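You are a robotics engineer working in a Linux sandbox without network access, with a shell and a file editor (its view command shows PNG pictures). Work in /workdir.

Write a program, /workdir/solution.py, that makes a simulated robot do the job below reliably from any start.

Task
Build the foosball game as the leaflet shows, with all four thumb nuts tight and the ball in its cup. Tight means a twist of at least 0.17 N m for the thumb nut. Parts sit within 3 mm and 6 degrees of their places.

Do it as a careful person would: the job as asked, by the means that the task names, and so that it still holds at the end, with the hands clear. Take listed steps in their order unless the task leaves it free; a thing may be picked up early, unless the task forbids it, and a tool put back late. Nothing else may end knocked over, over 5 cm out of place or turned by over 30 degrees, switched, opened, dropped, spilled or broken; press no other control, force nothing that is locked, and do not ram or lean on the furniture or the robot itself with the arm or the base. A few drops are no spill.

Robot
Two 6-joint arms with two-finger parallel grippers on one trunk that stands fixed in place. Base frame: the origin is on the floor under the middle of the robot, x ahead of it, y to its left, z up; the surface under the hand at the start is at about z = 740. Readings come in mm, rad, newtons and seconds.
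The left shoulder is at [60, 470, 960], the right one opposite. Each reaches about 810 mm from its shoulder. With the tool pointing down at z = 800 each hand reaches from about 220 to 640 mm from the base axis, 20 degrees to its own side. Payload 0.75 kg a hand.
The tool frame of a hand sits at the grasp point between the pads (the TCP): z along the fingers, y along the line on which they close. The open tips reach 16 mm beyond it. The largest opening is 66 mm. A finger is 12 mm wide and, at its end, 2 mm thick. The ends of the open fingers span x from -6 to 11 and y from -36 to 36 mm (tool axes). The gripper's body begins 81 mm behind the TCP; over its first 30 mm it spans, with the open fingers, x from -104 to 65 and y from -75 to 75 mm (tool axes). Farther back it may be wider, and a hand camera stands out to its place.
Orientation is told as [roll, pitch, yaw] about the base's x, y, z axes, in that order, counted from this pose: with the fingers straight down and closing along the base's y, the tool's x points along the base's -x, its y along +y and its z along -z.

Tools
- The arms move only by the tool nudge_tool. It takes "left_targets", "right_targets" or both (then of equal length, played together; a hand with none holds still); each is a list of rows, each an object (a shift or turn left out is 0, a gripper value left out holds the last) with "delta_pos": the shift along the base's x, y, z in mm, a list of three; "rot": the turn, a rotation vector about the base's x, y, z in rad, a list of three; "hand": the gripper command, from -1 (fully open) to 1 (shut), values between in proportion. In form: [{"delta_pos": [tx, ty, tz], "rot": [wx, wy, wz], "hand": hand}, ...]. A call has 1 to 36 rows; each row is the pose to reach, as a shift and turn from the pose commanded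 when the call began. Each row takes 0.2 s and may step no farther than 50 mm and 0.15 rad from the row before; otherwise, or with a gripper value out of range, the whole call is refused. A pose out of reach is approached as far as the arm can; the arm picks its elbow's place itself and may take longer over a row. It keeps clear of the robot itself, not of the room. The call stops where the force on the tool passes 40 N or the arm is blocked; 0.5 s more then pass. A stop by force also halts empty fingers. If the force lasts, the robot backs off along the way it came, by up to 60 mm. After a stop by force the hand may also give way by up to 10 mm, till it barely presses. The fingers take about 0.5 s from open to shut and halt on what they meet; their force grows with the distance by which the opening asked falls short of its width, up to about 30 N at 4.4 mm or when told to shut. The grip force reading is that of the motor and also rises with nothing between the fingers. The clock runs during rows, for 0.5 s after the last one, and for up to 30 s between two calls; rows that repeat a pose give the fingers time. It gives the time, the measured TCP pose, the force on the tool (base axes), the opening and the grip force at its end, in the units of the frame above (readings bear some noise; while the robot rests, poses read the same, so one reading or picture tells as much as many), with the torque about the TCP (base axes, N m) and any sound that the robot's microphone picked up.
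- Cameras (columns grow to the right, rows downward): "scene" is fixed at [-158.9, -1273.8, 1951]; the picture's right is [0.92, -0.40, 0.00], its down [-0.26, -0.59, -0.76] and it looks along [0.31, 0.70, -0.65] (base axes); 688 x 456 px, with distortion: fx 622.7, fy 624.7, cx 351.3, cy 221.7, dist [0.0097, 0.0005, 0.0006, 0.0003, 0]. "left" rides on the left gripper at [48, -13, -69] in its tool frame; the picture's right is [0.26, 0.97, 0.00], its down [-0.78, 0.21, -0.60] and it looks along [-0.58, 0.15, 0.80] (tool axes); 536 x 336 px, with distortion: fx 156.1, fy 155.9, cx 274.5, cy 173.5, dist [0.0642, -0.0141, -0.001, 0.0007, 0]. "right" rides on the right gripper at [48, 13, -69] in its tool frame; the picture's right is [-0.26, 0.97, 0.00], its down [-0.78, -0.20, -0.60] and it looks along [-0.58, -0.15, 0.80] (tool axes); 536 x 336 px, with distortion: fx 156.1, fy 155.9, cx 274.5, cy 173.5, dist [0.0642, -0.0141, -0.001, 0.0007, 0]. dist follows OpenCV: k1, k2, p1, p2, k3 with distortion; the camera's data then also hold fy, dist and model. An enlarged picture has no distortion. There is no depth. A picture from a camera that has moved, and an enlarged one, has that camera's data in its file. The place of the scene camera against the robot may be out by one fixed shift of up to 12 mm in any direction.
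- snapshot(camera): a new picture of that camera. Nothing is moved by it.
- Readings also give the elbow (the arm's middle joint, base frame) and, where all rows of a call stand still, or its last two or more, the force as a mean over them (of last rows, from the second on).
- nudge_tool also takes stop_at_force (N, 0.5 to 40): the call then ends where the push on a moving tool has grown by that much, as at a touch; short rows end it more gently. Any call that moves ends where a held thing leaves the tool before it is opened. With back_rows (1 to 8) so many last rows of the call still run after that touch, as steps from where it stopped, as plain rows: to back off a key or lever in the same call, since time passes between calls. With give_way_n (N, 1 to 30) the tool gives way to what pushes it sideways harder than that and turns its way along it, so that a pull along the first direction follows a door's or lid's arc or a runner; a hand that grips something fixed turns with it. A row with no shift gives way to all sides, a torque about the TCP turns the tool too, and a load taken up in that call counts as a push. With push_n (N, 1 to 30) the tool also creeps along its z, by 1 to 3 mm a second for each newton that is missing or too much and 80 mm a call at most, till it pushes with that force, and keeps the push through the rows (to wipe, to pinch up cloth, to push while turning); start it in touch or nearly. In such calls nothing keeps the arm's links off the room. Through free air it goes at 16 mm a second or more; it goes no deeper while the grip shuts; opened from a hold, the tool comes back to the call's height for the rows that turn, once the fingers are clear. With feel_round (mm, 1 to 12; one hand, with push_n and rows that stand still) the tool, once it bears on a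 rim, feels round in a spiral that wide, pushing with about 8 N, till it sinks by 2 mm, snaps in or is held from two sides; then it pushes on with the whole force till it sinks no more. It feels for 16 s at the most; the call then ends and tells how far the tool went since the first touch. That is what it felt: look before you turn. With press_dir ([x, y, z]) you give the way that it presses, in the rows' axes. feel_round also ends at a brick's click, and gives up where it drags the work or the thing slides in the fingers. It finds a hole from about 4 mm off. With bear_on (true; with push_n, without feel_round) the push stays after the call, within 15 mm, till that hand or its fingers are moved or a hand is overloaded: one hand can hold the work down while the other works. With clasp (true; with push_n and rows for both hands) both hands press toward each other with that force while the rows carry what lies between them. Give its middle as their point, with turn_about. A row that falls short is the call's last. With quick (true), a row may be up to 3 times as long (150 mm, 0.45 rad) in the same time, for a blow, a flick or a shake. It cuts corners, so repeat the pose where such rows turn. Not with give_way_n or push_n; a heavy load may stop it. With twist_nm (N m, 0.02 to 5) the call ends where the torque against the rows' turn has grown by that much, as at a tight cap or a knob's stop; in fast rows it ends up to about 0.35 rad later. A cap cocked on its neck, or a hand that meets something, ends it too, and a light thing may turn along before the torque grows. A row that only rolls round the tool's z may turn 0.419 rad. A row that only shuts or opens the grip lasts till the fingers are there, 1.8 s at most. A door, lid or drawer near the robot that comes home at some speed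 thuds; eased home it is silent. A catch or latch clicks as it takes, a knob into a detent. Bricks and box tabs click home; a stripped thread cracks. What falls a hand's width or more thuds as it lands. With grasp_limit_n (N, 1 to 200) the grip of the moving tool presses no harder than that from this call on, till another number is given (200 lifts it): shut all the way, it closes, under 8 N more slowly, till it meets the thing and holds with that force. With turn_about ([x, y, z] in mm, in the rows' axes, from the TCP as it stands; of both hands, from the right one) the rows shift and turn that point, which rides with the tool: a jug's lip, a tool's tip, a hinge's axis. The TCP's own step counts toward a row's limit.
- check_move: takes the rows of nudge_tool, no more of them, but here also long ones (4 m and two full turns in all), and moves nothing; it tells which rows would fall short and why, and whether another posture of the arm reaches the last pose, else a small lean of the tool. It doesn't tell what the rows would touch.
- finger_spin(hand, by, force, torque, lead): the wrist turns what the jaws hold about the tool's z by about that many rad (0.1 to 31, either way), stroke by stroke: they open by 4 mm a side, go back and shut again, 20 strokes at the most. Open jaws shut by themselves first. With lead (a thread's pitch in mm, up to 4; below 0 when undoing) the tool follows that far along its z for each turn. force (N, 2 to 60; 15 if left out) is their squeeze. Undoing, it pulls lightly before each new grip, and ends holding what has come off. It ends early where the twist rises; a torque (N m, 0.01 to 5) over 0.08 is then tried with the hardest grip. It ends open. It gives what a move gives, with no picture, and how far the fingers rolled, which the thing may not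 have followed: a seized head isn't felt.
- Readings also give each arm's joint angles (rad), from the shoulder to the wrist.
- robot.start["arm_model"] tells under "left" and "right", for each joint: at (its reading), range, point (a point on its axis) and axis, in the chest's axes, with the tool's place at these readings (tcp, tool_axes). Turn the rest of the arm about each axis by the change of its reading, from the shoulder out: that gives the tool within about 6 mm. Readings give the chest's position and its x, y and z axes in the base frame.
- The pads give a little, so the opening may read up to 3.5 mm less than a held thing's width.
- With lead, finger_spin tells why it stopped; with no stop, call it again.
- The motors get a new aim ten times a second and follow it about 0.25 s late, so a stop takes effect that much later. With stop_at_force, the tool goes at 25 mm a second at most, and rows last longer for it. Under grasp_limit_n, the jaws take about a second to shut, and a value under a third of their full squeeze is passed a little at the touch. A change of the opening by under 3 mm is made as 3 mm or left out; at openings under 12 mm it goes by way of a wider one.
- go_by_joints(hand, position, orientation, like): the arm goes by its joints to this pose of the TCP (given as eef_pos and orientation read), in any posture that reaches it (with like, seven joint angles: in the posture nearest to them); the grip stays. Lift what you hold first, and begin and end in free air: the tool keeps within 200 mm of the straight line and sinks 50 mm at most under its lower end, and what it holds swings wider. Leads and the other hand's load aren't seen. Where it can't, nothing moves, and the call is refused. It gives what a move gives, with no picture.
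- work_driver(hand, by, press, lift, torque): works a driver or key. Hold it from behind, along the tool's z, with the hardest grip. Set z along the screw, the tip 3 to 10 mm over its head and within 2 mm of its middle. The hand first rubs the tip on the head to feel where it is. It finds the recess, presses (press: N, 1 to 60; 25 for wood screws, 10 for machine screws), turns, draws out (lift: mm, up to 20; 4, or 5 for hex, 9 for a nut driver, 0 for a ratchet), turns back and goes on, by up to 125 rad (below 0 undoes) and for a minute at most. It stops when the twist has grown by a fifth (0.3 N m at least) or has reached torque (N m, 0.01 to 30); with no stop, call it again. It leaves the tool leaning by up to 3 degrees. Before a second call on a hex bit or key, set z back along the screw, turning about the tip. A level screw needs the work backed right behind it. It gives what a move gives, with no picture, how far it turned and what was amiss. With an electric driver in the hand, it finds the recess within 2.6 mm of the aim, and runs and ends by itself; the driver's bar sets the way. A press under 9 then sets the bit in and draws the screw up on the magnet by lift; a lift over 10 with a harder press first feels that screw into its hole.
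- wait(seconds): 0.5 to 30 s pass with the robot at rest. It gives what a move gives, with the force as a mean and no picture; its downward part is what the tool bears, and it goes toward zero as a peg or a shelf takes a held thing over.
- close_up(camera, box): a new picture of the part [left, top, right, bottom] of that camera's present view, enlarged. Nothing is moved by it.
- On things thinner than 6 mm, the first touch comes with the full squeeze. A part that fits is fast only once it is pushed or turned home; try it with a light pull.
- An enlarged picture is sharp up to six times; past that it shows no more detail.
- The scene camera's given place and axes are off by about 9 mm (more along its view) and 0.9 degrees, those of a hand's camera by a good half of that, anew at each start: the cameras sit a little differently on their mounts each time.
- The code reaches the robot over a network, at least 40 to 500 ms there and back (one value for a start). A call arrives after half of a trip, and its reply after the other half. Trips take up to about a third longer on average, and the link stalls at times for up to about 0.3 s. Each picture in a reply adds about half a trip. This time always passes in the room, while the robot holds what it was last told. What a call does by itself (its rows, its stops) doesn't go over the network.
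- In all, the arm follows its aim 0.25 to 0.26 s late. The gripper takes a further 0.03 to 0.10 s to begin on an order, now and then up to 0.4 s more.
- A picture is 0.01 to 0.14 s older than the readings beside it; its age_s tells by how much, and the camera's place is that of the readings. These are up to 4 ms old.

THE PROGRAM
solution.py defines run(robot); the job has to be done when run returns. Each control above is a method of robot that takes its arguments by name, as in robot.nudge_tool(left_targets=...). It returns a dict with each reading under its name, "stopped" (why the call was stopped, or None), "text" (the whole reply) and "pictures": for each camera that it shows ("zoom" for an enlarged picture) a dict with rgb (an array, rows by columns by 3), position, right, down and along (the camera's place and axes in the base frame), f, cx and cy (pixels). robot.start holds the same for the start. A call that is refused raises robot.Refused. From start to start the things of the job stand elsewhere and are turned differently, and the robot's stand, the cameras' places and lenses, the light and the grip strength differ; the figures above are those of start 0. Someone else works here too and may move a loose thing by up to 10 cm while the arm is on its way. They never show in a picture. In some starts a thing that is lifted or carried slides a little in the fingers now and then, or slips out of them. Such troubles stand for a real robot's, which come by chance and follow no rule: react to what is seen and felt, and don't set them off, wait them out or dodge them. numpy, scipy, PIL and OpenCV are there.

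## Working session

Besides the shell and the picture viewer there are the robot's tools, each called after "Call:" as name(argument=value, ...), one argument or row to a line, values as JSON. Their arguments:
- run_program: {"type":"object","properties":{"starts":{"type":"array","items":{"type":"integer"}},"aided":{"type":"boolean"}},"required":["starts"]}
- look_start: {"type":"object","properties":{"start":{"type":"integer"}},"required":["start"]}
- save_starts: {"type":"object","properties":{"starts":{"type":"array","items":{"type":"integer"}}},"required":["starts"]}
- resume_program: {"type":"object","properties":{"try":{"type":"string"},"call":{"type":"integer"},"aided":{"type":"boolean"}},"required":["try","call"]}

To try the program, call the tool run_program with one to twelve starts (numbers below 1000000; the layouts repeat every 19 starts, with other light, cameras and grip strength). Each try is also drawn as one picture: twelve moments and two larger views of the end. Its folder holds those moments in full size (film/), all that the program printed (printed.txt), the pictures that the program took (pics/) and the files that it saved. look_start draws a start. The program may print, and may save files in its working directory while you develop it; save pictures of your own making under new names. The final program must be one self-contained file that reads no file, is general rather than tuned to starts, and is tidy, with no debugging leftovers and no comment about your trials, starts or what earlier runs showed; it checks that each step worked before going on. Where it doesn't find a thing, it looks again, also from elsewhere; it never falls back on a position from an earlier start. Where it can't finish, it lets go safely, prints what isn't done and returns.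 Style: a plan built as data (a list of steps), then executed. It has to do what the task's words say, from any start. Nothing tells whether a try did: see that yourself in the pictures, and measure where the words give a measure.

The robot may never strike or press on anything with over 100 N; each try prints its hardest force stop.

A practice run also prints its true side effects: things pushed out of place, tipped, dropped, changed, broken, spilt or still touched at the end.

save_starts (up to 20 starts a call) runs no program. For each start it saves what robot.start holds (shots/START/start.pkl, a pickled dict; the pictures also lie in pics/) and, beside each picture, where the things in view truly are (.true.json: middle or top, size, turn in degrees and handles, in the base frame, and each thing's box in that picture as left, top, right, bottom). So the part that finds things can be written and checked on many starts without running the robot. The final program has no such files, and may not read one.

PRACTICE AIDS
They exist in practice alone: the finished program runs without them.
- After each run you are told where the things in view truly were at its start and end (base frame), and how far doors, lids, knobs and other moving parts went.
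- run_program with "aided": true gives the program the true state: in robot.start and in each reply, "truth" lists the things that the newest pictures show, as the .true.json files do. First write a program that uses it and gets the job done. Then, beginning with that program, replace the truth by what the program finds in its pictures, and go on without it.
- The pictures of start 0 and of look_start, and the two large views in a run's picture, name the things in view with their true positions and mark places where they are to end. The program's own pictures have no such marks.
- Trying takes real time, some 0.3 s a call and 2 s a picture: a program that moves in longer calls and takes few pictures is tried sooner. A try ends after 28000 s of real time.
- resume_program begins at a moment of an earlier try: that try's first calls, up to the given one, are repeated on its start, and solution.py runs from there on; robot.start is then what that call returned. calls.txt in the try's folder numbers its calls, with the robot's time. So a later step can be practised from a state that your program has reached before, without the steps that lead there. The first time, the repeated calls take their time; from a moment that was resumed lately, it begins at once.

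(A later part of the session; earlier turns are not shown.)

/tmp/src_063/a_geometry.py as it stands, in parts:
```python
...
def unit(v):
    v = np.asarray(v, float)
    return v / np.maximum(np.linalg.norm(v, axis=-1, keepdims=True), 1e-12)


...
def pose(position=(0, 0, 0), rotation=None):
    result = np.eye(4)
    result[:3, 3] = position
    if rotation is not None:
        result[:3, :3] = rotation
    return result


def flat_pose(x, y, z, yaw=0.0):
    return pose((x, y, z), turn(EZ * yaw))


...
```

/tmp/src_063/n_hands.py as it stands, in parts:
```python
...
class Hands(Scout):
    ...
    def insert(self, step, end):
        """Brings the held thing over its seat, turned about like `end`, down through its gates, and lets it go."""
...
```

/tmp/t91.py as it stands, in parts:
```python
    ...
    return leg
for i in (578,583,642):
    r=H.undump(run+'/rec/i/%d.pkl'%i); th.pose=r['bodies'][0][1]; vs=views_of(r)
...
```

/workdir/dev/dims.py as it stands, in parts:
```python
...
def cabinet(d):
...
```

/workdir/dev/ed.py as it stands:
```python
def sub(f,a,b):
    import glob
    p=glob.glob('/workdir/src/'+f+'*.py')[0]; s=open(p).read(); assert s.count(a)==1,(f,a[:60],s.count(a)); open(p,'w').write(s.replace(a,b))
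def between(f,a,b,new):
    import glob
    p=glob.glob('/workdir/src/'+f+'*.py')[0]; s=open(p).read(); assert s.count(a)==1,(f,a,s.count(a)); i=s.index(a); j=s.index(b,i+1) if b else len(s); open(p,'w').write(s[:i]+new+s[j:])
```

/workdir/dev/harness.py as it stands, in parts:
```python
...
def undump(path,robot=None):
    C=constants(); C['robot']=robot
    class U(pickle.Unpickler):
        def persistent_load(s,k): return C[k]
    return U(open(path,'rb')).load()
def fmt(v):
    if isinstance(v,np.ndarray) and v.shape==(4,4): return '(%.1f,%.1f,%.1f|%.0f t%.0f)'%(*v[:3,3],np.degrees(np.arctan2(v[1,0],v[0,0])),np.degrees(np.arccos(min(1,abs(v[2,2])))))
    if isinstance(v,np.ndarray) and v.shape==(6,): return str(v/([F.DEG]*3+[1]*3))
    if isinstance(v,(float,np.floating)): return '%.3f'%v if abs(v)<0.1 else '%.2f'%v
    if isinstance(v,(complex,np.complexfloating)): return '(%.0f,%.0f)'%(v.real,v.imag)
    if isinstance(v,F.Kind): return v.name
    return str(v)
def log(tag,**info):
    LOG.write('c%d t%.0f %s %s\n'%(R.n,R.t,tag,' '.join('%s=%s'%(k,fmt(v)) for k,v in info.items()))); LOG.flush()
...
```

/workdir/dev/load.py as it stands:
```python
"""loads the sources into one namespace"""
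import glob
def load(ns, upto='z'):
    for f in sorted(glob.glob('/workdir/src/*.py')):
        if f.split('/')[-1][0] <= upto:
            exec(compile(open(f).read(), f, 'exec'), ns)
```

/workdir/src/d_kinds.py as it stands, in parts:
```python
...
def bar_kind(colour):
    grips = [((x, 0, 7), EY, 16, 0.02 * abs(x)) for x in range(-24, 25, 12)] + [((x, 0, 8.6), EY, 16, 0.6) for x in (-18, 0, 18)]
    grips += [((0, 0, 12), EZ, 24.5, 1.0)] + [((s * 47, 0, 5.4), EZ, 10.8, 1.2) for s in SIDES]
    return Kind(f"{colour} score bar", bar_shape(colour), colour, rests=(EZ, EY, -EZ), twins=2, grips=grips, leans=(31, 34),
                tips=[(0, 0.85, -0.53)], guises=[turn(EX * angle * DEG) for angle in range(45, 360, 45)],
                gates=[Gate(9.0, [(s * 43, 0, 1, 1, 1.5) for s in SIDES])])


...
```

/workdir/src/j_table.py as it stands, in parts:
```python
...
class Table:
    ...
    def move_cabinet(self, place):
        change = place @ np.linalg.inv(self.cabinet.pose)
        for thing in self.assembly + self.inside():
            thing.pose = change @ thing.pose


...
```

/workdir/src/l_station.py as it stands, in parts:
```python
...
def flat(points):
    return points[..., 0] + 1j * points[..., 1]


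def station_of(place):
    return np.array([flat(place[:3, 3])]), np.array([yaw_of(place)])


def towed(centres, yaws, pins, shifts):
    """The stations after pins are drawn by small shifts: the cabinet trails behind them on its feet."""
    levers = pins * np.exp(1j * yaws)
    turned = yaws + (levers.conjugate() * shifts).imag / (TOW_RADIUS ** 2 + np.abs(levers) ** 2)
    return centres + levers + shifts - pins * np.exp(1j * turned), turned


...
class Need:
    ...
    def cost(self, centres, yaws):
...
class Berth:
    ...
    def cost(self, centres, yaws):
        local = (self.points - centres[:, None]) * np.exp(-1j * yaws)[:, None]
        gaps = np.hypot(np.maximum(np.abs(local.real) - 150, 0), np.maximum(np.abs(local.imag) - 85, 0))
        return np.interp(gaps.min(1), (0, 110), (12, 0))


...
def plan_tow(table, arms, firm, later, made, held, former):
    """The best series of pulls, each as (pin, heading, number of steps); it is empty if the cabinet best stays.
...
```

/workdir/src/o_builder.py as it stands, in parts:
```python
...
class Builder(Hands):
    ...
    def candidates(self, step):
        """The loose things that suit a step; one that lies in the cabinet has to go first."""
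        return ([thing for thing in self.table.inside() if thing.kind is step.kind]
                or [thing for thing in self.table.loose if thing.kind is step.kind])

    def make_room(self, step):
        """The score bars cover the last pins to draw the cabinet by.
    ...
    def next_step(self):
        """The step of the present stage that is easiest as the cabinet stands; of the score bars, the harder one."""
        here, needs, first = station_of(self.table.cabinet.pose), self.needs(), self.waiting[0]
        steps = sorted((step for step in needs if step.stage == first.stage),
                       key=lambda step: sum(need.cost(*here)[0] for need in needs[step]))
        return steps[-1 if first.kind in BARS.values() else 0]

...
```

```bash
cd /workdir; python3 - <<'E'
exec(open('dev/ed.py').read())
sub('d_','''    grips = [((x, 0, 7), EY, 16, 0.02 * abs(x)) for x in range(-24, 25, 12)] + [((x, 0, 8.6), EY, 16, 0.6) for x in (-18, 0, 18)]
''','''    grips = [((x, 0, 7), EY, 16, 0.02 * abs(x)) for x in range(-24, 25, 12)]
    grips += [((x, 0, z), EY, 16, cost) for x in (-18, 0, 18) for z, cost in ((8.6, 0.6), (2.2, 2.0))]
''')
sub('d_','tips=[(0, 0.85, -0.53)]','tips=[unit((0, 1, -1))]')
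E
sed -i 's/^for i in (578,583,642)/for i in (583,642)/' /tmp/t91.py; timeout 550 python3 -u /tmp/t91.py
cat > /tmp/t93.py <<'E'
import sys,time,glob; sys.path.insert(0,'/workdir/dev')
import harness as H, numpy as np
F=H.F; F.record=lambda *a,**k:None
def station(b):
    def f(firm,later):
        s=F.plan_tow(b.table,b.arms,firm,later,0,None,[]); c,y=F.station_of(b.table.cabinet.pose)
        for pin,h,n in s:
            for _ in range(n): c,y=F.towed(c,y,F.flat(F.PINS[pin]),F.TOW_STEP*np.exp(1j*h*F.DEG))
        b.table.move_cabinet(F.flat_pose(c[0].real,c[0].imag,740,y[0]))
        print(' %d->(%.0f,%.0f|%.0f)'%(len(s),c[0].real,c[0].imag,y[0]/F.DEG),[round(n.cost(c,y)[0]) for n in firm],end='')
    return f
for run in sys.argv[1:]:
    ck=[l.split()[0][1:] for l in open('runs/%s/log.txt'%run) if 'CHECKPOINT done=12' in l]
    if not ck: continue
    b=H.undump('runs/%s/ck%s.pkl'%(run,ck[0])); b.station=station(b); b.inspect=lambda t:None
    print(run[4:],H.fmt(b.table.cabinet.pose)[:-4],end='')
    for _ in range(2):
        step=b.next_step(); print(' |',step.title[:4],end=''); b.tries[step]+=1; b.make_room(step)
        th=b.candidates(step)[0]; b.table.loose.remove(th); th.pose=b.table.cabinet.pose@step.seat; b.table.seated[step]=th; b.done.append(step)
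    print(flush=True)
E
timeout 400 python3 /tmp/t93.py $(cd runs; ls -d 063_* )
```

```text
1278
583 3s ('23.76', False, 'right', '(300.0,-181.1,769.6|-91 t37)', '(424.6,-182.4,782.9|-151 t0)', '(438.0,-175.0,773.6|29 t0)', 'zz -1.00')
583 4s ('23.52', False, 'right', '(440.4,-173.7,777.9|-151 t0)', '(421.4,-157.8,771.7|1 t56)', '(424.0,-154.0,769.2|-179 t56)', 'zz -0.56')
583 3s ('22.22', False, 'right', '(421.1,-142.0,768.0|1 t0)', '(421.3,-156.9,774.0|1 t56)', '(424.0,-154.0,757.6|-179 t34)', 'zz 0.83')
583 5s ('7.12', False, 'right', '(444.7,-153.6,765.2|-179 t0)', '(320.3,-162.1,765.4|-74 t0)', '(326.0,-182.0,748.8|-74 t0)', 'zz 1.00')
642 26s ('22.27', False, 'left', '(271.2,-130.7,770.4|76 t18)', '(472.8,386.0,777.2|104 t18)', '(473.0,385.0,772.4|104 t0)', 'zz -1.00')
642 27s ('23.79', False, 'left', '(469.4,399.3,776.4|-76 t0)', '(521.2,563.5,763.2|1 t56)', '(536.0,560.0,760.6|1 t56)', 'zz -0.56')
642 21s ('12.77', False, 'left', '(538.9,548.0,759.5|-179 t0)', '(517.7,548.9,765.4|-179 t56)', '(515.0,546.0,749.0|1 t34)', 'zz 0.83')
642 0s ('0.30', True, 'left', '(517.7,546.0,758.5|-179 t0)', '(359.4,250.0,840.5|-179 t0)', '(356.7,250.0,822.0|-179 t0)', 'zz 1.00')
start105 (383.8,-28.0,740.0|-85 | red  2->(426,-91|-70) [5, 0] | blue 0->(426,-91|-70) [0, 1]
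start106 (383.0,28.6,740.0|167 | red  0->(383,29|167) [3, 0] | blue 0->(383,29|167) [0, 6]
start118 (422.4,-59.0,740.0|151 | red  0->(422,-59|151) [0, 0] | blue 4->(398,-133|184) [0, 2]
start123 (437.7,46.2,740.0|-86 | red  0->(438,46|-86) [10, 0] | blue 0->(438,46|-86) [1, 2]
start142 (428.3,56.2,740.0|-89 | red  4->(506,-51|-43) [1, 0] | blue 0->(506,-51|-43) [2, 6]
start88 (425.7,164.5,740.0|89 | blue 0->(426,164|89) [10, 0] | red  0->(426,164|89) [4, 10]
start89 (389.8,-123.5,740.0|-177 | red  0->(390,-124|-177) [1, 0] | blue 0->(390,-124|-177) [0, 2]
start91 (351.0,58.5,740.0|87 | blue 0->(351,59|87) [10, 0] | red  1->(361,104|95) [1, 6]
start92 (427.9,173.5,740.0|-89 | red  0->(428,174|-89) [10, 0] | blue 0->(428,174|-89) [2, 6]
start93 (500.2,27.6,740.0|11 | blue 4->(512,70|41) [11, 0] | red  10->(491,54|2) [1, 2]
start94 (377.0,-18.5,740.0|-88 | red  3->(455,-27|-52) [1, 0] | blue 0->(455,-27|-52) [1, 1]
```

```bash
cd /workdir; ls; wc -l src/*; cat dev/stub.py; python3 dev/build.py /tmp/sol_new.py; wc /tmp/sol_new.py; ps aux --sort=-%cpu | head -5
```

```text
dev
pics
runs
shots
solution.py
src
start0
   133 src/a_geometry.py
   172 src/b_solids.py
   115 src/c_parts.py
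   175 src/d_kinds.py
   247 src/e_vision.py
   279 src/f_finding.py
    68 src/g_kinematics.py
   298 src/h_arm.py
   106 src/i_calibration.py
   212 src/j_table.py
   193 src/k_legs.py
   188 src/l_station.py
   291 src/m_scout.py
   491 src/n_hands.py
   209 src/o_builder.py
  3177 total
import sys; sys.path.insert(0,'/workdir/dev')
import harness as H, builtins
H.F.print=lambda t: builtins.print(t.replace('; the commanded pose is now the measured one','').replace('stopped in row','row')[:110])
def hook(tag,x):
    if tag=='trouble':
        hook.n=getattr(hook,'n',0)+1
        if hook.n>=12: raise H.Stop()
def run(robot): H.main(robot,hook=hook)
3139 lines, longest 146
  3138  20164 163395 /tmp/sol_new.py
USER       PID %CPU %MEM    VSZ   RSS TTY      STAT START   TIME COMMAND
root      8944  0.7  0.0      0     0 ?        I    13:54   3:28 [kdamond.0]
root         1  0.6  0.3  67684 14960 ?        S<Ll 02:05   8:08 /process_api --firecracker-init --addr 0.0.0.0:2024 --max-ws-buffer-size 32768 --block-local-connections --log-vsock-port 5002 --control-vsock-port 5001 --listen-vsock-port 2024 --tcp-readiness-only --auth-required
root     12580  0.0  0.0      0     0 ?        I    20:37   0:01 [kworker/1:0-cgroup_pidlist_destroy]
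```

```bash
cd /workdir; cp dev/stub.py solution.py; cp -r src /tmp/src_064; cp /tmp/sol_new.py /tmp/sol_064.py; df -h /workdir | tail -1
```

```text
/dev/vda        252G   24G   59G  29% /
```

Call:
run_program(
  starts=[107,108,109,110,111,112,113,114,115,116,117,129],
)

```text
start 107: the program ran to its end; ended at 2911 s after 1677 calls; force stops 0; side effects: none; picture: runs/064_start107/film.png
truly, at the start (base frame, mm): foosball cabinet middle [572.0, 112.0, 791.0], turned -10.0 degrees; red keeper rod middle [528.0, 564.0, 787.0], turned -90.0 degrees; blue forward rod middle [575.0, 511.0, 787.0], turned 90.0 degrees; red forward rod middle [529.0, 459.0, 787.0], turned -90.0 degrees; blue keeper rod middle [576.0, 406.0, 787.0], turned 90.0 degrees; side rail middle [558.0, -83.0, 762.0], turned 1.0 degrees; goal middle [537.0, -181.0, 773.0], turned -89.0 degrees; red score bar middle [601.0, -213.0, 760.0], turned 1.0 degrees; side rail middle [558.0, -127.0, 762.0], turned 1.0 degrees; goal middle [538.0, -247.0, 773.0], turned -89.0 degrees; blue score bar middle [647.0, -212.0, 760.0], turned 1.0 degrees; yellow ball middle [694.0, -209.0, 758.0], turned -89.0 degrees; thumb nut middle [612.0, -304.0, 748.0], turned -1.0 degrees; thumb nut middle [413.0, -304.0, 748.0], turned -124.0 degrees; thumb nut middle [415.0, -213.0, 756.0], turned -150.0 degrees; thumb nut middle [525.0, -299.0, 748.0], turned 95.0 degrees
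truly, at the end (base frame, mm): foosball cabinet middle [444.0, 199.0, 791.0], turned 89.0 degrees; red keeper rod middle [451.0, 95.0, 803.0], turned 89.0 degrees; blue forward rod middle [407.0, 163.0, 803.0], turned -91.0 degrees; red forward rod middle [452.0, 232.0, 803.0], turned 89.0 degrees; blue keeper rod middle [409.0, 302.0, 803.0], turned -91.0 degrees; side rail middle [509.0, 198.0, 828.0], turned -91.0 degrees; goal middle [428.0, 47.0, 789.0], turned -91.0 degrees; red score bar middle [427.0, 58.0, 834.0], turned -91.0 degrees; side rail middle [351.0, 200.0, 828.0], turned 89.0 degrees; goal middle [433.0, 351.0, 789.0], turned 89.0 degrees; blue score bar middle [433.0, 340.0, 834.0], turned -91.0 degrees; yellow ball middle [530.0, 199.0, 807.0], turned 141.0 degrees; thumb nut middle [352.0, 271.0, 842.0], turned -27.0 degrees; thumb nut middle [510.0, 268.0, 842.0], turned 68.0 degrees; thumb nut middle [350.0, 131.0, 842.0], turned 117.0 degrees; thumb nut middle [508.0, 128.0, 842.0], turned 115.0 degrees
rail on the plain side: the rail can't be seated as it is held
left: []
done 15
calls 1677 t 2910 cpu 382

start 108: the program ran to its end; ended at 2378 s after 1431 calls; force stops 0; side effects: none; picture: runs/064_start108/film.png
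truly, at the start (base frame, mm): foosball cabinet middle [466.0, -43.0, 791.0], turned -172.0 degrees; red keeper rod middle [403.0, 372.0, 787.0], turned -77.0 degrees; blue forward rod middle [460.0, 331.0, 787.0], turned 103.0 degrees; red forward rod middle [427.0, 269.0, 787.0], turned -77.0 degrees; blue keeper rod middle [484.0, 228.0, 787.0], turned 103.0 degrees; side rail middle [481.0, -279.0, 762.0], turned -3.0 degrees; goal middle [454.0, -375.0, 773.0], turned -93.0 degrees; red score bar middle [516.0, -411.0, 760.0], turned -3.0 degrees; side rail middle [479.0, -323.0, 762.0], turned -3.0 degrees; goal middle [460.0, -434.0, 773.0], turned 2.0 degrees; blue score bar middle [562.0, -414.0, 760.0], turned -3.0 degrees; yellow ball middle [408.0, -499.0, 749.0], turned 95.0 degrees; thumb nut middle [348.0, -372.0, 756.0], turned -93.0 degrees; thumb nut middle [342.0, -469.0, 756.0], turned -58.0 degrees; thumb nut middle [393.0, -374.0, 756.0], turned -93.0 degrees; thumb nut middle [406.0, -441.0, 756.0], turned 77.0 degrees
truly, at the end (base frame, mm): foosball cabinet middle [396.0, -131.0, 791.0], turned 176.0 degrees; red keeper rod middle [499.0, -128.0, 803.0], turned 176.0 degrees; blue forward rod middle [430.0, -170.0, 803.0], turned -4.0 degrees; red forward rod middle [359.0, -119.0, 803.0], turned 177.0 degrees; blue keeper rod middle [290.0, -159.0, 803.0], turned -4.0 degrees; side rail middle [390.0, -222.0, 828.0], turned -4.0 degrees; goal middle [243.0, -134.0, 789.0], turned -4.0 degrees; red score bar middle [535.0, -154.0, 834.0], turned 176.0 degrees; side rail middle [400.0, -65.0, 828.0], turned 176.0 degrees; goal middle [546.0, -154.0, 789.0], turned -4.0 degrees; blue score bar middle [254.0, -135.0, 834.0], turned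 176.0 degrees; yellow ball middle [401.0, -45.0, 807.0], turned 64.0 degrees; thumb nut middle [459.0, -228.0, 842.0], turned 111.0 degrees; thumb nut middle [470.0, -70.0, 842.0], turned -117.0 degrees; thumb nut middle [330.0, -61.0, 842.0], turned -93.0 degrees; thumb nut middle [320.0, -218.0, 842.0], turned 81.0 degrees
red keeper rod: the red keeper rod can't be seated as it is held
rail on the cup's side: the right arm was stopped: row 10 (right hand): the held thing left the tool
left: []
done 15
calls 1431 t 2378 cpu 321

start 109: the program ran to its end; ended at 2426 s after 1514 calls; force stops 0; side effects: none; picture: runs/064_start109/film.png
truly, at the start (base frame, mm): foosball cabinet middle [507.0, -42.0, 791.0], turned 2.0 degrees; red keeper rod middle [467.0, 424.0, 787.0], turned -109.0 degrees; blue forward rod middle [493.0, 359.0, 787.0], turned 71.0 degrees; red forward rod middle [433.0, 325.0, 787.0], turned -109.0 degrees; blue keeper rod middle [459.0, 260.0, 787.0], turned 71.0 degrees; side rail middle [450.0, -193.0, 762.0], turned 0.0 degrees; goal middle [428.0, -290.0, 773.0], turned -90.0 degrees; red score bar middle [492.0, -323.0, 760.0], turned 0.0 degrees; side rail middle [450.0, -237.0, 762.0], turned 0.0 degrees; goal middle [428.0, -356.0, 773.0], turned -90.0 degrees; blue score bar middle [538.0, -323.0, 760.0], turned 0.0 degrees; yellow ball middle [569.0, -404.0, 749.0], turned 161.0 degrees; thumb nut middle [314.0, -310.0, 756.0], turned -152.0 degrees; thumb nut middle [314.0, -414.0, 751.0], turned -5.0 degrees; thumb nut middle [367.0, -292.0, 756.0], turned -90.0 degrees; thumb nut middle [367.0, -348.0, 756.0], turned -90.0 degrees
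truly, at the end (base frame, mm): foosball cabinet middle [421.0, 5.0, 791.0], turned -52.0 degrees; red keeper rod middle [348.0, 83.0, 803.0], turned -52.0 degrees; blue forward rod middle [428.0, 54.0, 803.0], turned 128.0 degrees; red forward rod middle [435.0, -26.0, 803.0], turned -52.0 degrees; blue keeper rod middle [517.0, -54.0, 803.0], turned 128.0 degrees; side rail middle [494.0, 64.0, 828.0], turned -52.0 degrees; goal middle [526.0, -105.0, 789.0], turned -52.0 degrees; red score bar middle [344.0, 124.0, 834.0], turned 128.0 degrees; side rail middle [370.0, -36.0, 828.0], turned 129.0 degrees; goal middle [338.0, 133.0, 789.0], turned 128.0 degrees; blue score bar middle [519.0, -97.0, 834.0], turned -52.0 degrees; yellow ball middle [356.0, -47.0, 807.0], turned -63.0 degrees; thumb nut middle [327.0, 20.0, 842.0], turned 77.0 degrees; thumb nut middle [450.0, 118.0, 842.0], turned -128.0 degrees; thumb nut middle [414.0, -90.0, 842.0], turned -71.0 degrees; thumb nut middle [537.0, 8.0, 842.0], turned -117.0 degrees
left: []
done 15
calls 1514 t 2425 cpu 336

start 110: the program ran to its end; ended at 2844 s after 1542 calls; force stops 0; side effects: none; picture: runs/064_start110/film.png
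truly, at the start (base frame, mm): foosball cabinet middle [480.0, 50.0, 791.0], turned 0.0 degrees; red keeper rod middle [450.0, 500.0, 787.0], turned -98.0 degrees; blue forward rod middle [488.0, 441.0, 787.0], turned 82.0 degrees; red forward rod middle [436.0, 396.0, 787.0], turned -98.0 degrees; blue keeper rod middle [474.0, 337.0, 787.0], turned 82.0 degrees; side rail middle [450.0, -143.0, 762.0], turned 0.0 degrees; goal middle [428.0, -240.0, 773.0], turned -90.0 degrees; red score bar middle [483.0, -336.0, 760.0], turned -177.0 degrees; side rail middle [450.0, -187.0, 762.0], turned 0.0 degrees; goal middle [428.0, -306.0, 773.0], turned -90.0 degrees; blue score bar middle [580.0, -367.0, 748.0], turned 87.0 degrees; yellow ball middle [585.0, -270.0, 758.0], turned -90.0 degrees; thumb nut middle [368.0, -352.0, 748.0], turned -158.0 degrees; thumb nut middle [548.0, -265.0, 756.0], turned 175.0 degrees; thumb nut middle [494.0, -250.0, 756.0], turned 101.0 degrees; thumb nut middle [309.0, -352.0, 748.0], turned 94.0 degrees
truly, at the end (base frame, mm): foosball cabinet middle [393.0, -3.0, 791.0], turned 3.0 degrees; red keeper rod middle [287.0, -19.0, 803.0], turned 4.0 degrees; blue forward rod middle [357.0, 31.0, 803.0], turned -177.0 degrees; red forward rod middle [430.0, -11.0, 803.0], turned 4.0 degrees; blue keeper rod middle [497.0, 39.0, 803.0], turned -177.0 degrees; side rail middle [397.0, -68.0, 828.0], turned 4.0 degrees; goal middle [543.0, 19.0, 789.0], turned 3.0 degrees; red score bar middle [251.0, 2.0, 834.0], turned -176.0 degrees; side rail middle [388.0, 89.0, 828.0], turned 3.0 degrees; goal middle [241.0, 2.0, 789.0], turned -177.0 degrees; blue score bar middle [533.0, 19.0, 834.0], turned 3.0 degrees; yellow ball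 middle [398.0, -89.0, 807.0], turned 81.0 degrees; thumb nut middle [466.0, -64.0, 842.0], turned -15.0 degrees; thumb nut middle [317.0, 85.0, 842.0], turned 89.0 degrees; thumb nut middle [327.0, -73.0, 842.0], turned 75.0 degrees; thumb nut middle [457.0, 93.0, 842.0], turned 55.0 degrees
ball in its cup: the fingers did not get the ball
left: []
done 15
calls 1542 t 2844 cpu 350

start 111: the program ran to its end; ended at 2989 s after 1887 calls; force stops 0; side effects: none; picture: runs/064_start111/film.png
truly, at the start (base frame, mm): foosball cabinet middle [565.0, 140.0, 791.0], turned -90.0 degrees; red keeper rod middle [559.0, 558.0, 787.0], turned -96.0 degrees; blue forward rod middle [599.0, 500.0, 787.0], turned 84.0 degrees; red forward rod middle [547.0, 453.0, 787.0], turned -96.0 degrees; blue keeper rod middle [587.0, 395.0, 787.0], turned 84.0 degrees; side rail middle [577.0, -92.0, 762.0], turned -5.0 degrees; goal middle [546.0, -187.0, 773.0], turned -95.0 degrees; red score bar middle [607.0, -225.0, 760.0], turned -5.0 degrees; side rail middle [573.0, -136.0, 762.0], turned -5.0 degrees; goal middle [522.0, -296.0, 771.0], turned -176.0 degrees; blue score bar middle [686.0, -275.0, 760.0], turned -47.0 degrees; yellow ball middle [535.0, -226.0, 757.0], turned 95.0 degrees; thumb nut middle [466.0, -173.0, 756.0], turned -46.0 degrees; thumb nut middle [435.0, -235.0, 756.0], turned -95.0 degrees; thumb nut middle [408.0, -292.0, 748.0], turned 54.0 degrees; thumb nut middle [480.0, -239.0, 756.0], turned -95.0 degrees
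truly, at the end (base frame, mm): foosball cabinet middle [441.0, 112.0, 791.0], turned -76.0 degrees; red keeper rod middle [407.0, 214.0, 803.0], turned -76.0 degrees; blue forward rod middle [467.0, 156.0, 803.0], turned 104.0 degrees; red forward rod middle [441.0, 78.0, 803.0], turned -76.0 degrees; blue keeper rod middle [502.0, 18.0, 803.0], turned 104.0 degrees; side rail middle [531.0, 134.0, 828.0], turned -76.0 degrees; goal middle [491.0, -32.0, 789.0], turned -76.0 degrees; red score bar middle [420.0, 253.0, 834.0], turned 104.0 degrees; side rail middle [378.0, 97.0, 828.0], turned 104.0 degrees; goal middle [418.0, 263.0, 789.0], turned 104.0 degrees; blue score bar middle [489.0, -22.0, 834.0], turned -76.0 degrees; yellow ball middle [359.0, 93.0, 807.0], turned -163.0 degrees; thumb nut middle [548.0, 67.0, 842.0], turned 167.0 degrees; thumb nut middle [361.0, 164.0, 842.0], turned 170.0 degrees; thumb nut middle [514.0, 202.0, 842.0], turned -4.0 degrees; thumb nut middle [394.0, 28.0, 842.0], turned -138.0 degrees
goal at the red end: the goal is not as it was
goal at the red end: the goal is not in its seat
left: []
done 15
calls 1887 t 2989 cpu 357

start 112: the program ran to its end; ended at 5356 s after 3061 calls; force stops 1, the hardest at 42 N; side effects: none; picture: runs/064_start112/film.png
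truly, at the start (base frame, mm): foosball cabinet middle [530.0, 100.0, 791.0], turned 3.0 degrees; red keeper rod middle [512.0, 481.0, 787.0], turned -79.0 degrees; blue forward rod middle [568.0, 438.0, 787.0], turned 101.0 degrees; red forward rod middle [533.0, 378.0, 787.0], turned -79.0 degrees; blue keeper rod middle [588.0, 335.0, 787.0], turned 101.0 degrees; side rail middle [502.0, -135.0, 760.0], turned 4.0 degrees; goal middle [516.0, -240.0, 773.0], turned -93.0 degrees; red score bar middle [577.0, -277.0, 760.0], turned -3.0 degrees; side rail middle [541.0, -189.0, 762.0], turned -3.0 degrees; goal middle [511.0, -306.0, 773.0], turned -93.0 degrees; blue score bar middle [623.0, -280.0, 760.0], turned -3.0 degrees; yellow ball middle [670.0, -280.0, 758.0], turned -93.0 degrees; thumb nut middle [410.0, -236.0, 756.0], turned -93.0 degrees; thumb nut middle [406.0, -292.0, 756.0], turned -93.0 degrees; thumb nut middle [422.0, -344.0, 750.0], turned -105.0 degrees; thumb nut middle [451.0, -294.0, 756.0], turned -93.0 degrees
truly, at the end (base frame, mm): foosball cabinet middle [484.0, 97.0, 791.0], turned 138.0 degrees; red keeper rod middle [569.0, 33.0, 803.0], turned 138.0 degrees; blue forward rod middle [487.0, 46.0, 803.0], turned -42.0 degrees; red forward rod middle [466.0, 127.0, 803.0], turned 138.0 degrees; blue keeper rod middle [382.0, 139.0, 803.0], turned -42.0 degrees; side rail middle [422.0, 29.0, 828.0], turned 138.0 degrees; goal middle [586.0, -15.0, 789.0], turned -42.0 degrees; red score bar middle [579.0, -8.0, 834.0], turned 137.0 degrees; side rail middle [528.0, 146.0, 828.0], turned 137.0 degrees; goal middle [363.0, 190.0, 789.0], turned 138.0 degrees; blue score bar middle [371.0, 183.0, 834.0], turned -42.0 degrees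; yellow ball middle [542.0, 162.0, 807.0], turned 115.0 degrees; thumb nut middle [580.0, 98.0, 842.0], turned 171.0 degrees; thumb nut middle [473.0, -18.0, 842.0], turned -130.0 degrees; thumb nut middle [476.0, 193.0, 842.0], turned -167.0 degrees; thumb nut middle [370.0, 76.0, 842.0], turned 151.0 degrees
goal at the red end: the goal is not in its seat
goal at the blue end: the left arm was stopped: row 6 (left hand): the force on the tool passed its limit at 4
goal at the blue end: the goal is not in its seat
blue score bar: no hand can bring a blue score bar to its seat
red score bar: the red score bar can't be seated as it is held
red score bar: the right hand is not near its aim
left: []
done 15
calls 3061 t 5356 cpu 581

start 113: the program ran to its end; ended at 2493 s after 1438 calls; force stops 0; side effects: none; picture: runs/064_start113/film.png
truly, at the start (base frame, mm): foosball cabinet middle [515.0, -34.0, 791.0], turned -21.0 degrees; red keeper rod middle [452.0, 368.0, 787.0], turned -78.0 degrees; blue forward rod middle [507.0, 326.0, 787.0], turned 102.0 degrees; red forward rod middle [473.0, 265.0, 787.0], turned -78.0 degrees; blue keeper rod middle [529.0, 223.0, 787.0], turned 102.0 degrees; side rail middle [494.0, -237.0, 762.0], turned 4.0 degrees; goal middle [478.0, -335.0, 773.0], turned -86.0 degrees; red score bar middle [544.0, -364.0, 760.0], turned 4.0 degrees; side rail middle [496.0, -281.0, 762.0], turned 4.0 degrees; goal middle [482.0, -401.0, 773.0], turned -86.0 degrees; blue score bar middle [590.0, -361.0, 760.0], turned 4.0 degrees; yellow ball middle [645.0, -386.0, 757.0], turned 160.0 degrees; thumb nut middle [370.0, -463.0, 751.0], turned 10.0 degrees; thumb nut middle [376.0, -400.0, 756.0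], turned -86.0 degrees; thumb nut middle [360.0, -364.0, 756.0], turned 2.0 degrees; thumb nut middle [421.0, -397.0, 756.0], turned -86.0 degrees
truly, at the end (base frame, mm): foosball cabinet middle [439.0, -27.0, 791.0], turned -62.0 degrees; red keeper rod middle [380.0, 63.0, 803.0], turned -62.0 degrees; blue forward rod middle [454.0, 22.0, 803.0], turned 118.0 degrees; red forward rod middle [449.0, -63.0, 803.0], turned -62.0 degrees; blue keeper rod middle [522.0, -103.0, 803.0], turned 118.0 degrees; side rail middle [381.0, -57.0, 828.0], turned -62.0 degrees; goal middle [379.0, 114.0, 789.0], turned 118.0 degrees; red score bar middle [384.0, 103.0, 834.0], turned 119.0 degrees; side rail middle [520.0, 17.0, 828.0], turned 118.0 degrees; goal middle [521.0, -155.0, 789.0], turned -62.0 degrees; blue score bar middle [517.0, -145.0, 834.0], turned -62.0 degrees; yellow ball middle [365.0, -68.0, 807.0], turned 127.0 degrees; thumb nut middle [487.0, 78.0, 842.0], turned 118.0 degrees; thumb nut middle [553.0, -45.0, 842.0], turned 18.0 degrees; thumb nut middle [414.0, -120.0, 842.0], turned -161.0 degrees; thumb nut middle [348.0, 4.0, 842.0], turned -57.0 degrees
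left: []
done 15
calls 1438 t 2492 cpu 348

start 114: the program ran to its end; ended at 2700 s after 1573 calls; force stops 0; side effects: none; picture: runs/064_start114/film.png
truly, at the start (base frame, mm): foosball cabinet middle [446.0, -6.0, 791.0], turned -179.0 degrees; red keeper rod middle [369.0, 383.0, 787.0], turned -90.0 degrees; blue forward rod middle [403.0, 444.0, 771.0], turned -79.0 degrees; red forward rod middle [369.0, 278.0, 787.0], turned -90.0 degrees; blue keeper rod middle [415.0, 225.0, 787.0], turned 90.0 degrees; side rail middle [468.0, -196.0, 746.0], turned 1.0 degrees; goal middle [378.0, -340.0, 773.0], turned -90.0 degrees; red score bar middle [442.0, -373.0, 760.0], turned 0.0 degrees; side rail middle [400.0, -287.0, 762.0], turned 0.0 degrees; goal middle [378.0, -406.0, 773.0], turned -90.0 degrees; blue score bar middle [488.0, -373.0, 760.0], turned 0.0 degrees; yellow ball middle [535.0, -370.0, 758.0], turned -90.0 degrees; thumb nut middle [308.0, -450.0, 750.0], turned -9.0 degrees; thumb nut middle [272.0, -398.0, 756.0], turned -90.0 degrees; thumb nut middle [317.0, -342.0, 756.0], turned -90.0 degrees; thumb nut middle [543.0, -448.0, 751.0], turned 123.0 degrees
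truly, at the end (base frame, mm): foosball cabinet middle [387.0, -112.0, 791.0], turned -178.0 degrees; red keeper rod middle [493.0, -99.0, 803.0], turned -178.0 degrees; blue forward rod middle [425.0, -147.0, 803.0], turned 2.0 degrees; red forward rod middle [354.0, -104.0, 803.0], turned -178.0 degrees; blue keeper rod middle [284.0, -153.0, 803.0], turned 2.0 degrees; side rail middle [383.0, -47.0, 828.0], turned -177.0 degrees; goal middle [538.0, -119.0, 789.0], turned 2.0 degrees; red score bar middle [528.0, -119.0, 834.0], turned -178.0 degrees; side rail middle [390.0, -204.0, 828.0], turned -178.0 degrees; goal middle [236.0, -132.0, 789.0], turned -178.0 degrees; blue score bar middle [246.0, -131.0, 834.0], turned 3.0 degrees; yellow ball middle [383.0, -26.0, 807.0], turned -70.0 degrees; thumb nut middle [314.0, -50.0, 842.0], turned 111.0 degrees; thumb nut middle [454.0, -44.0, 842.0], turned 55.0 degrees; thumb nut middle [321.0, -207.0, 842.0], turned -81.0 degrees; thumb nut middle [460.0, -202.0, 842.0], turned -165.0 degrees
nut at the blue end, plain side: the left arm was stopped: row 2 (left hand): the held thing left the tool
nut at the blue end, plain side: the left arm was stopped: row 2 (left hand): the held thing left the tool
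left: []
done 15
calls 1573 t 2700 cpu 305

start 115: the program ran to its end; ended at 2410 s after 1642 calls; force stops 0; side effects: none; picture: runs/064_start115/film.png
truly, at the start (base frame, mm): foosball cabinet middle [466.0, 2.0, 791.0], turned -16.0 degrees; red keeper rod middle [447.0, 439.0, 787.0], turned -92.0 degrees; blue forward rod middle [492.0, 384.0, 787.0], turned 88.0 degrees; red forward rod middle [444.0, 334.0, 787.0], turned -92.0 degrees; blue keeper rod middle [489.0, 279.0, 787.0], turned 88.0 degrees; side rail middle [490.0, -183.0, 762.0], turned -4.0 degrees; goal middle [428.0, -290.0, 773.0], turned -90.0 degrees; red score bar middle [492.0, -323.0, 760.0], turned 0.0 degrees; side rail middle [450.0, -237.0, 762.0], turned 0.0 degrees; goal middle [428.0, -356.0, 773.0], turned -90.0 degrees; blue score bar middle [538.0, -323.0, 760.0], turned 0.0 degrees; yellow ball middle [568.0, -306.0, 757.0], turned 86.0 degrees; thumb nut middle [322.0, -371.0, 756.0], turned 109.0 degrees; thumb nut middle [592.0, -385.0, 756.0], turned 148.0 degrees; thumb nut middle [263.0, -248.0, 751.0], turned 100.0 degrees; thumb nut middle [416.0, -404.0, 748.0], turned 68.0 degrees
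truly, at the end (base frame, mm): foosball cabinet middle [432.0, 4.0, 791.0], turned -41.0 degrees; red keeper rod middle [345.0, 67.0, 803.0], turned -42.0 degrees; blue forward rod middle [429.0, 54.0, 803.0], turned 139.0 degrees; red forward rod middle [454.0, -26.0, 803.0], turned -42.0 degrees; blue keeper rod middle [535.0, -40.0, 803.0], turned 139.0 degrees; side rail middle [388.0, -44.0, 828.0], turned 139.0 degrees; goal middle [327.0, 115.0, 789.0], turned 139.0 degrees; red score bar middle [335.0, 108.0, 834.0], turned 139.0 degrees; side rail middle [493.0, 74.0, 828.0], turned -41.0 degrees; goal middle [555.0, -86.0, 789.0], turned -41.0 degrees; blue score bar middle [547.0, -78.0, 834.0], turned -42.0 degrees; yellow ball middle [374.0, -59.0, 807.0], turned -160.0 degrees; thumb nut middle [336.0, 1.0, 842.0], turned -24.0 degrees; thumb nut middle [441.0, -91.0, 842.0], turned -140.0 degrees; thumb nut middle [441.0, 120.0, 842.0], turned -72.0 degrees; thumb nut middle [546.0, 27.0, 842.0], turned 108.0 degrees
left: []
done 15
calls 1642 t 2409 cpu 368

start 116: the program ran to its end; ended at 2661 s after 1889 calls; force stops 0; side effects: none; picture: runs/064_start116/film.png
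truly, at the start (base frame, mm): foosball cabinet middle [456.0, 30.0, 791.0], turned 175.0 degrees; red keeper rod middle [356.0, 433.0, 787.0], turned -79.0 degrees; blue forward rod middle [411.0, 390.0, 787.0], turned 101.0 degrees; red forward rod middle [376.0, 330.0, 787.0], turned -79.0 degrees; blue keeper rod middle [431.0, 287.0, 787.0], turned 101.0 degrees; side rail middle [408.0, -173.0, 762.0], turned -6.0 degrees; goal middle [376.0, -267.0, 773.0], turned -96.0 degrees; red score bar middle [435.0, -307.0, 760.0], turned -6.0 degrees; side rail middle [403.0, -217.0, 762.0], turned -6.0 degrees; goal middle [368.0, -333.0, 773.0], turned -96.0 degrees; blue score bar middle [481.0, -312.0, 760.0], turned -6.0 degrees; yellow ball middle [528.0, -315.0, 758.0], turned -97.0 degrees; thumb nut middle [270.0, -257.0, 756.0], turned -96.0 degrees; thumb nut middle [260.0, -327.0, 756.0], turned 5.0 degrees; thumb nut middle [277.0, -390.0, 748.0], turned 0.0 degrees; thumb nut middle [308.0, -318.0, 756.0], turned -96.0 degrees
truly, at the end (base frame, mm): foosball cabinet middle [366.0, 16.0, 791.0], turned -34.0 degrees; red keeper rod middle [272.0, 67.0, 803.0], turned -34.0 degrees; blue forward rod middle [361.0, 65.0, 803.0], turned 146.0 degrees; red forward rod middle [390.0, -12.0, 803.0], turned -34.0 degrees; blue keeper rod middle [472.0, -13.0, 803.0], turned 145.0 degrees; side rail middle [329.0, -38.0, 828.0], turned -34.0 degrees; goal middle [499.0, -59.0, 789.0], turned -34.0 degrees; red score bar middle [257.0, 107.0, 834.0], turned 146.0 degrees; side rail middle [418.0, 92.0, 828.0], turned -34.0 degrees; goal middle [249.0, 113.0, 789.0], turned 146.0 degrees; blue score bar middle [490.0, -52.0, 834.0], turned -34.0 degrees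; yellow ball middle [317.0, -55.0, 807.0], turned 52.0 degrees; thumb nut middle [476.0, 53.0, 842.0], turned -131.0 degrees; thumb nut middle [361.0, 132.0, 842.0], turned 7.0 degrees; thumb nut middle [272.0, 1.0, 842.0], turned -8.0 degrees; thumb nut middle [387.0, -78.0, 842.0], turned 143.0 degrees
left: []
done 15
calls 1889 t 2660 cpu 364

start 117: the program ran to its end; ended at 2191 s after 1508 calls; force stops 0; side effects: none; picture: runs/064_start117/film.png
truly, at the start (base frame, mm): foosball cabinet middle [470.0, -64.0, 791.0], turned 6.0 degrees; red keeper rod middle [404.0, 370.0, 787.0], turned -72.0 degrees; blue forward rod middle [464.0, 334.0, 787.0], turned 108.0 degrees; red forward rod middle [436.0, 270.0, 787.0], turned -72.0 degrees; blue keeper rod middle [496.0, 234.0, 787.0], turned 108.0 degrees; side rail middle [450.0, -243.0, 762.0], turned 0.0 degrees; goal middle [302.0, -342.0, 773.0], turned -11.0 degrees; red score bar middle [492.0, -373.0, 760.0], turned 0.0 degrees; side rail middle [450.0, -287.0, 762.0], turned 0.0 degrees; goal middle [423.0, -465.0, 768.0], turned 71.0 degrees; blue score bar middle [547.0, -424.0, 760.0], turned 174.0 degrees; yellow ball middle [585.0, -370.0, 758.0], turned -90.0 degrees; thumb nut middle [316.0, -454.0, 748.0], turned 141.0 degrees; thumb nut middle [452.0, -345.0, 756.0], turned 71.0 degrees; thumb nut middle [384.0, -370.0, 756.0], turned 3.0 degrees; thumb nut middle [411.0, -331.0, 756.0], turned 180.0 degrees
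truly, at the end (base frame, mm): foosball cabinet middle [334.0, -15.0, 791.0], turned -95.0 degrees; red keeper rod middle [334.0, 88.0, 803.0], turned -95.0 degrees; blue forward rod middle [374.0, 18.0, 803.0], turned 85.0 degrees; red forward rod middle [322.0, -51.0, 803.0], turned -95.0 degrees; blue keeper rod middle [361.0, -125.0, 803.0], turned 85.0 degrees; side rail middle [427.0, -22.0, 828.0], turned 85.0 degrees; goal middle [360.0, 135.0, 789.0], turned 85.0 degrees; red score bar middle [359.0, 125.0, 834.0], turned -95.0 degrees; side rail middle [268.0, -9.0, 828.0], turned 85.0 degrees; goal middle [335.0, -167.0, 789.0], turned -95.0 degrees; blue score bar middle [336.0, -156.0, 834.0], turned 85.0 degrees; yellow ball middle [248.0, -8.0, 807.0], turned 17.0 degrees; thumb nut middle [274.0, 60.0, 842.0], turned 103.0 degrees; thumb nut middle [420.0, -92.0, 842.0], turned -36.0 degrees; thumb nut middle [432.0, 47.0, 842.0], turned -64.0 degrees; thumb nut middle [263.0, -79.0, 842.0], turned -122.0 degrees
goal at the blue end: the left arm was stopped: row 2 (left hand): the held thing left the tool
goal at the blue end: the left arm was stopped: row 2 (left hand): the held thing left the tool
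ball in its cup: the ball can't be seated as it is held
ball in its cup: the ball can't be seated as it is held
left: []
done 15
calls 1508 t 2191 cpu 348

start 129: the program ran to its end; ended at 3103 s after 1770 calls; force stops 0; side effects: none; picture: runs/064_start129/film.png
truly, at the start (base frame, mm): foosball cabinet middle [480.0, 50.0, 791.0], turned 0.0 degrees; red keeper rod middle [450.0, 500.0, 787.0], turned -98.0 degrees; blue forward rod middle [489.0, 441.0, 787.0], turned 82.0 degrees; red forward rod middle [436.0, 396.0, 787.0], turned -98.0 degrees; blue keeper rod middle [474.0, 337.0, 787.0], turned 82.0 degrees; side rail middle [450.0, -143.0, 762.0], turned 0.0 degrees; goal middle [428.0, -240.0, 773.0], turned -90.0 degrees; red score bar middle [483.0, -336.0, 760.0], turned -177.0 degrees; side rail middle [450.0, -187.0, 762.0], turned 0.0 degrees; goal middle [428.0, -306.0, 773.0], turned -90.0 degrees; blue score bar middle [580.0, -367.0, 748.0], turned 87.0 degrees; yellow ball middle [585.0, -270.0, 758.0], turned -90.0 degrees; thumb nut middle [368.0, -352.0, 748.0], turned -158.0 degrees; thumb nut middle [548.0, -265.0, 756.0], turned 175.0 degrees; thumb nut middle [494.0, -250.0, 756.0], turned 101.0 degrees; thumb nut middle [309.0, -352.0, 748.0], turned 94.0 degrees
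truly, at the end (base frame, mm): foosball cabinet middle [400.0, 85.0, 791.0], turned 114.0 degrees; red keeper rod middle [451.0, -8.0, 803.0], turned 114.0 degrees; blue forward rod middle [381.0, 41.0, 803.0], turned -66.0 degrees; red forward rod middle [395.0, 120.0, 803.0], turned 114.0 degrees; blue keeper rod middle [323.0, 168.0, 803.0], turned -66.0 degrees; side rail middle [315.0, 49.0, 828.0], turned 114.0 degrees; goal middle [326.0, 219.0, 789.0], turned 114.0 degrees; red score bar middle [444.0, -49.0, 834.0], turned 114.0 degrees; side rail middle [459.0, 112.0, 828.0], turned 114.0 degrees; goal middle [449.0, -59.0, 789.0], turned -66.0 degrees; blue score bar middle [330.0, 209.0, 834.0], turned 113.0 degrees; yellow ball middle [479.0, 121.0, 807.0], turned -90.0 degrees; thumb nut middle [431.0, 176.0, 842.0], turned 94.0 degrees; thumb nut middle [488.0, 48.0, 842.0], turned -86.0 degrees; thumb nut middle [343.0, -16.0, 842.0], turned -111.0 degrees; thumb nut middle [287.0, 112.0, 842.0], turned -109.0 degrees
left: []
done 15
calls 1770 t 3102 cpu 422
```

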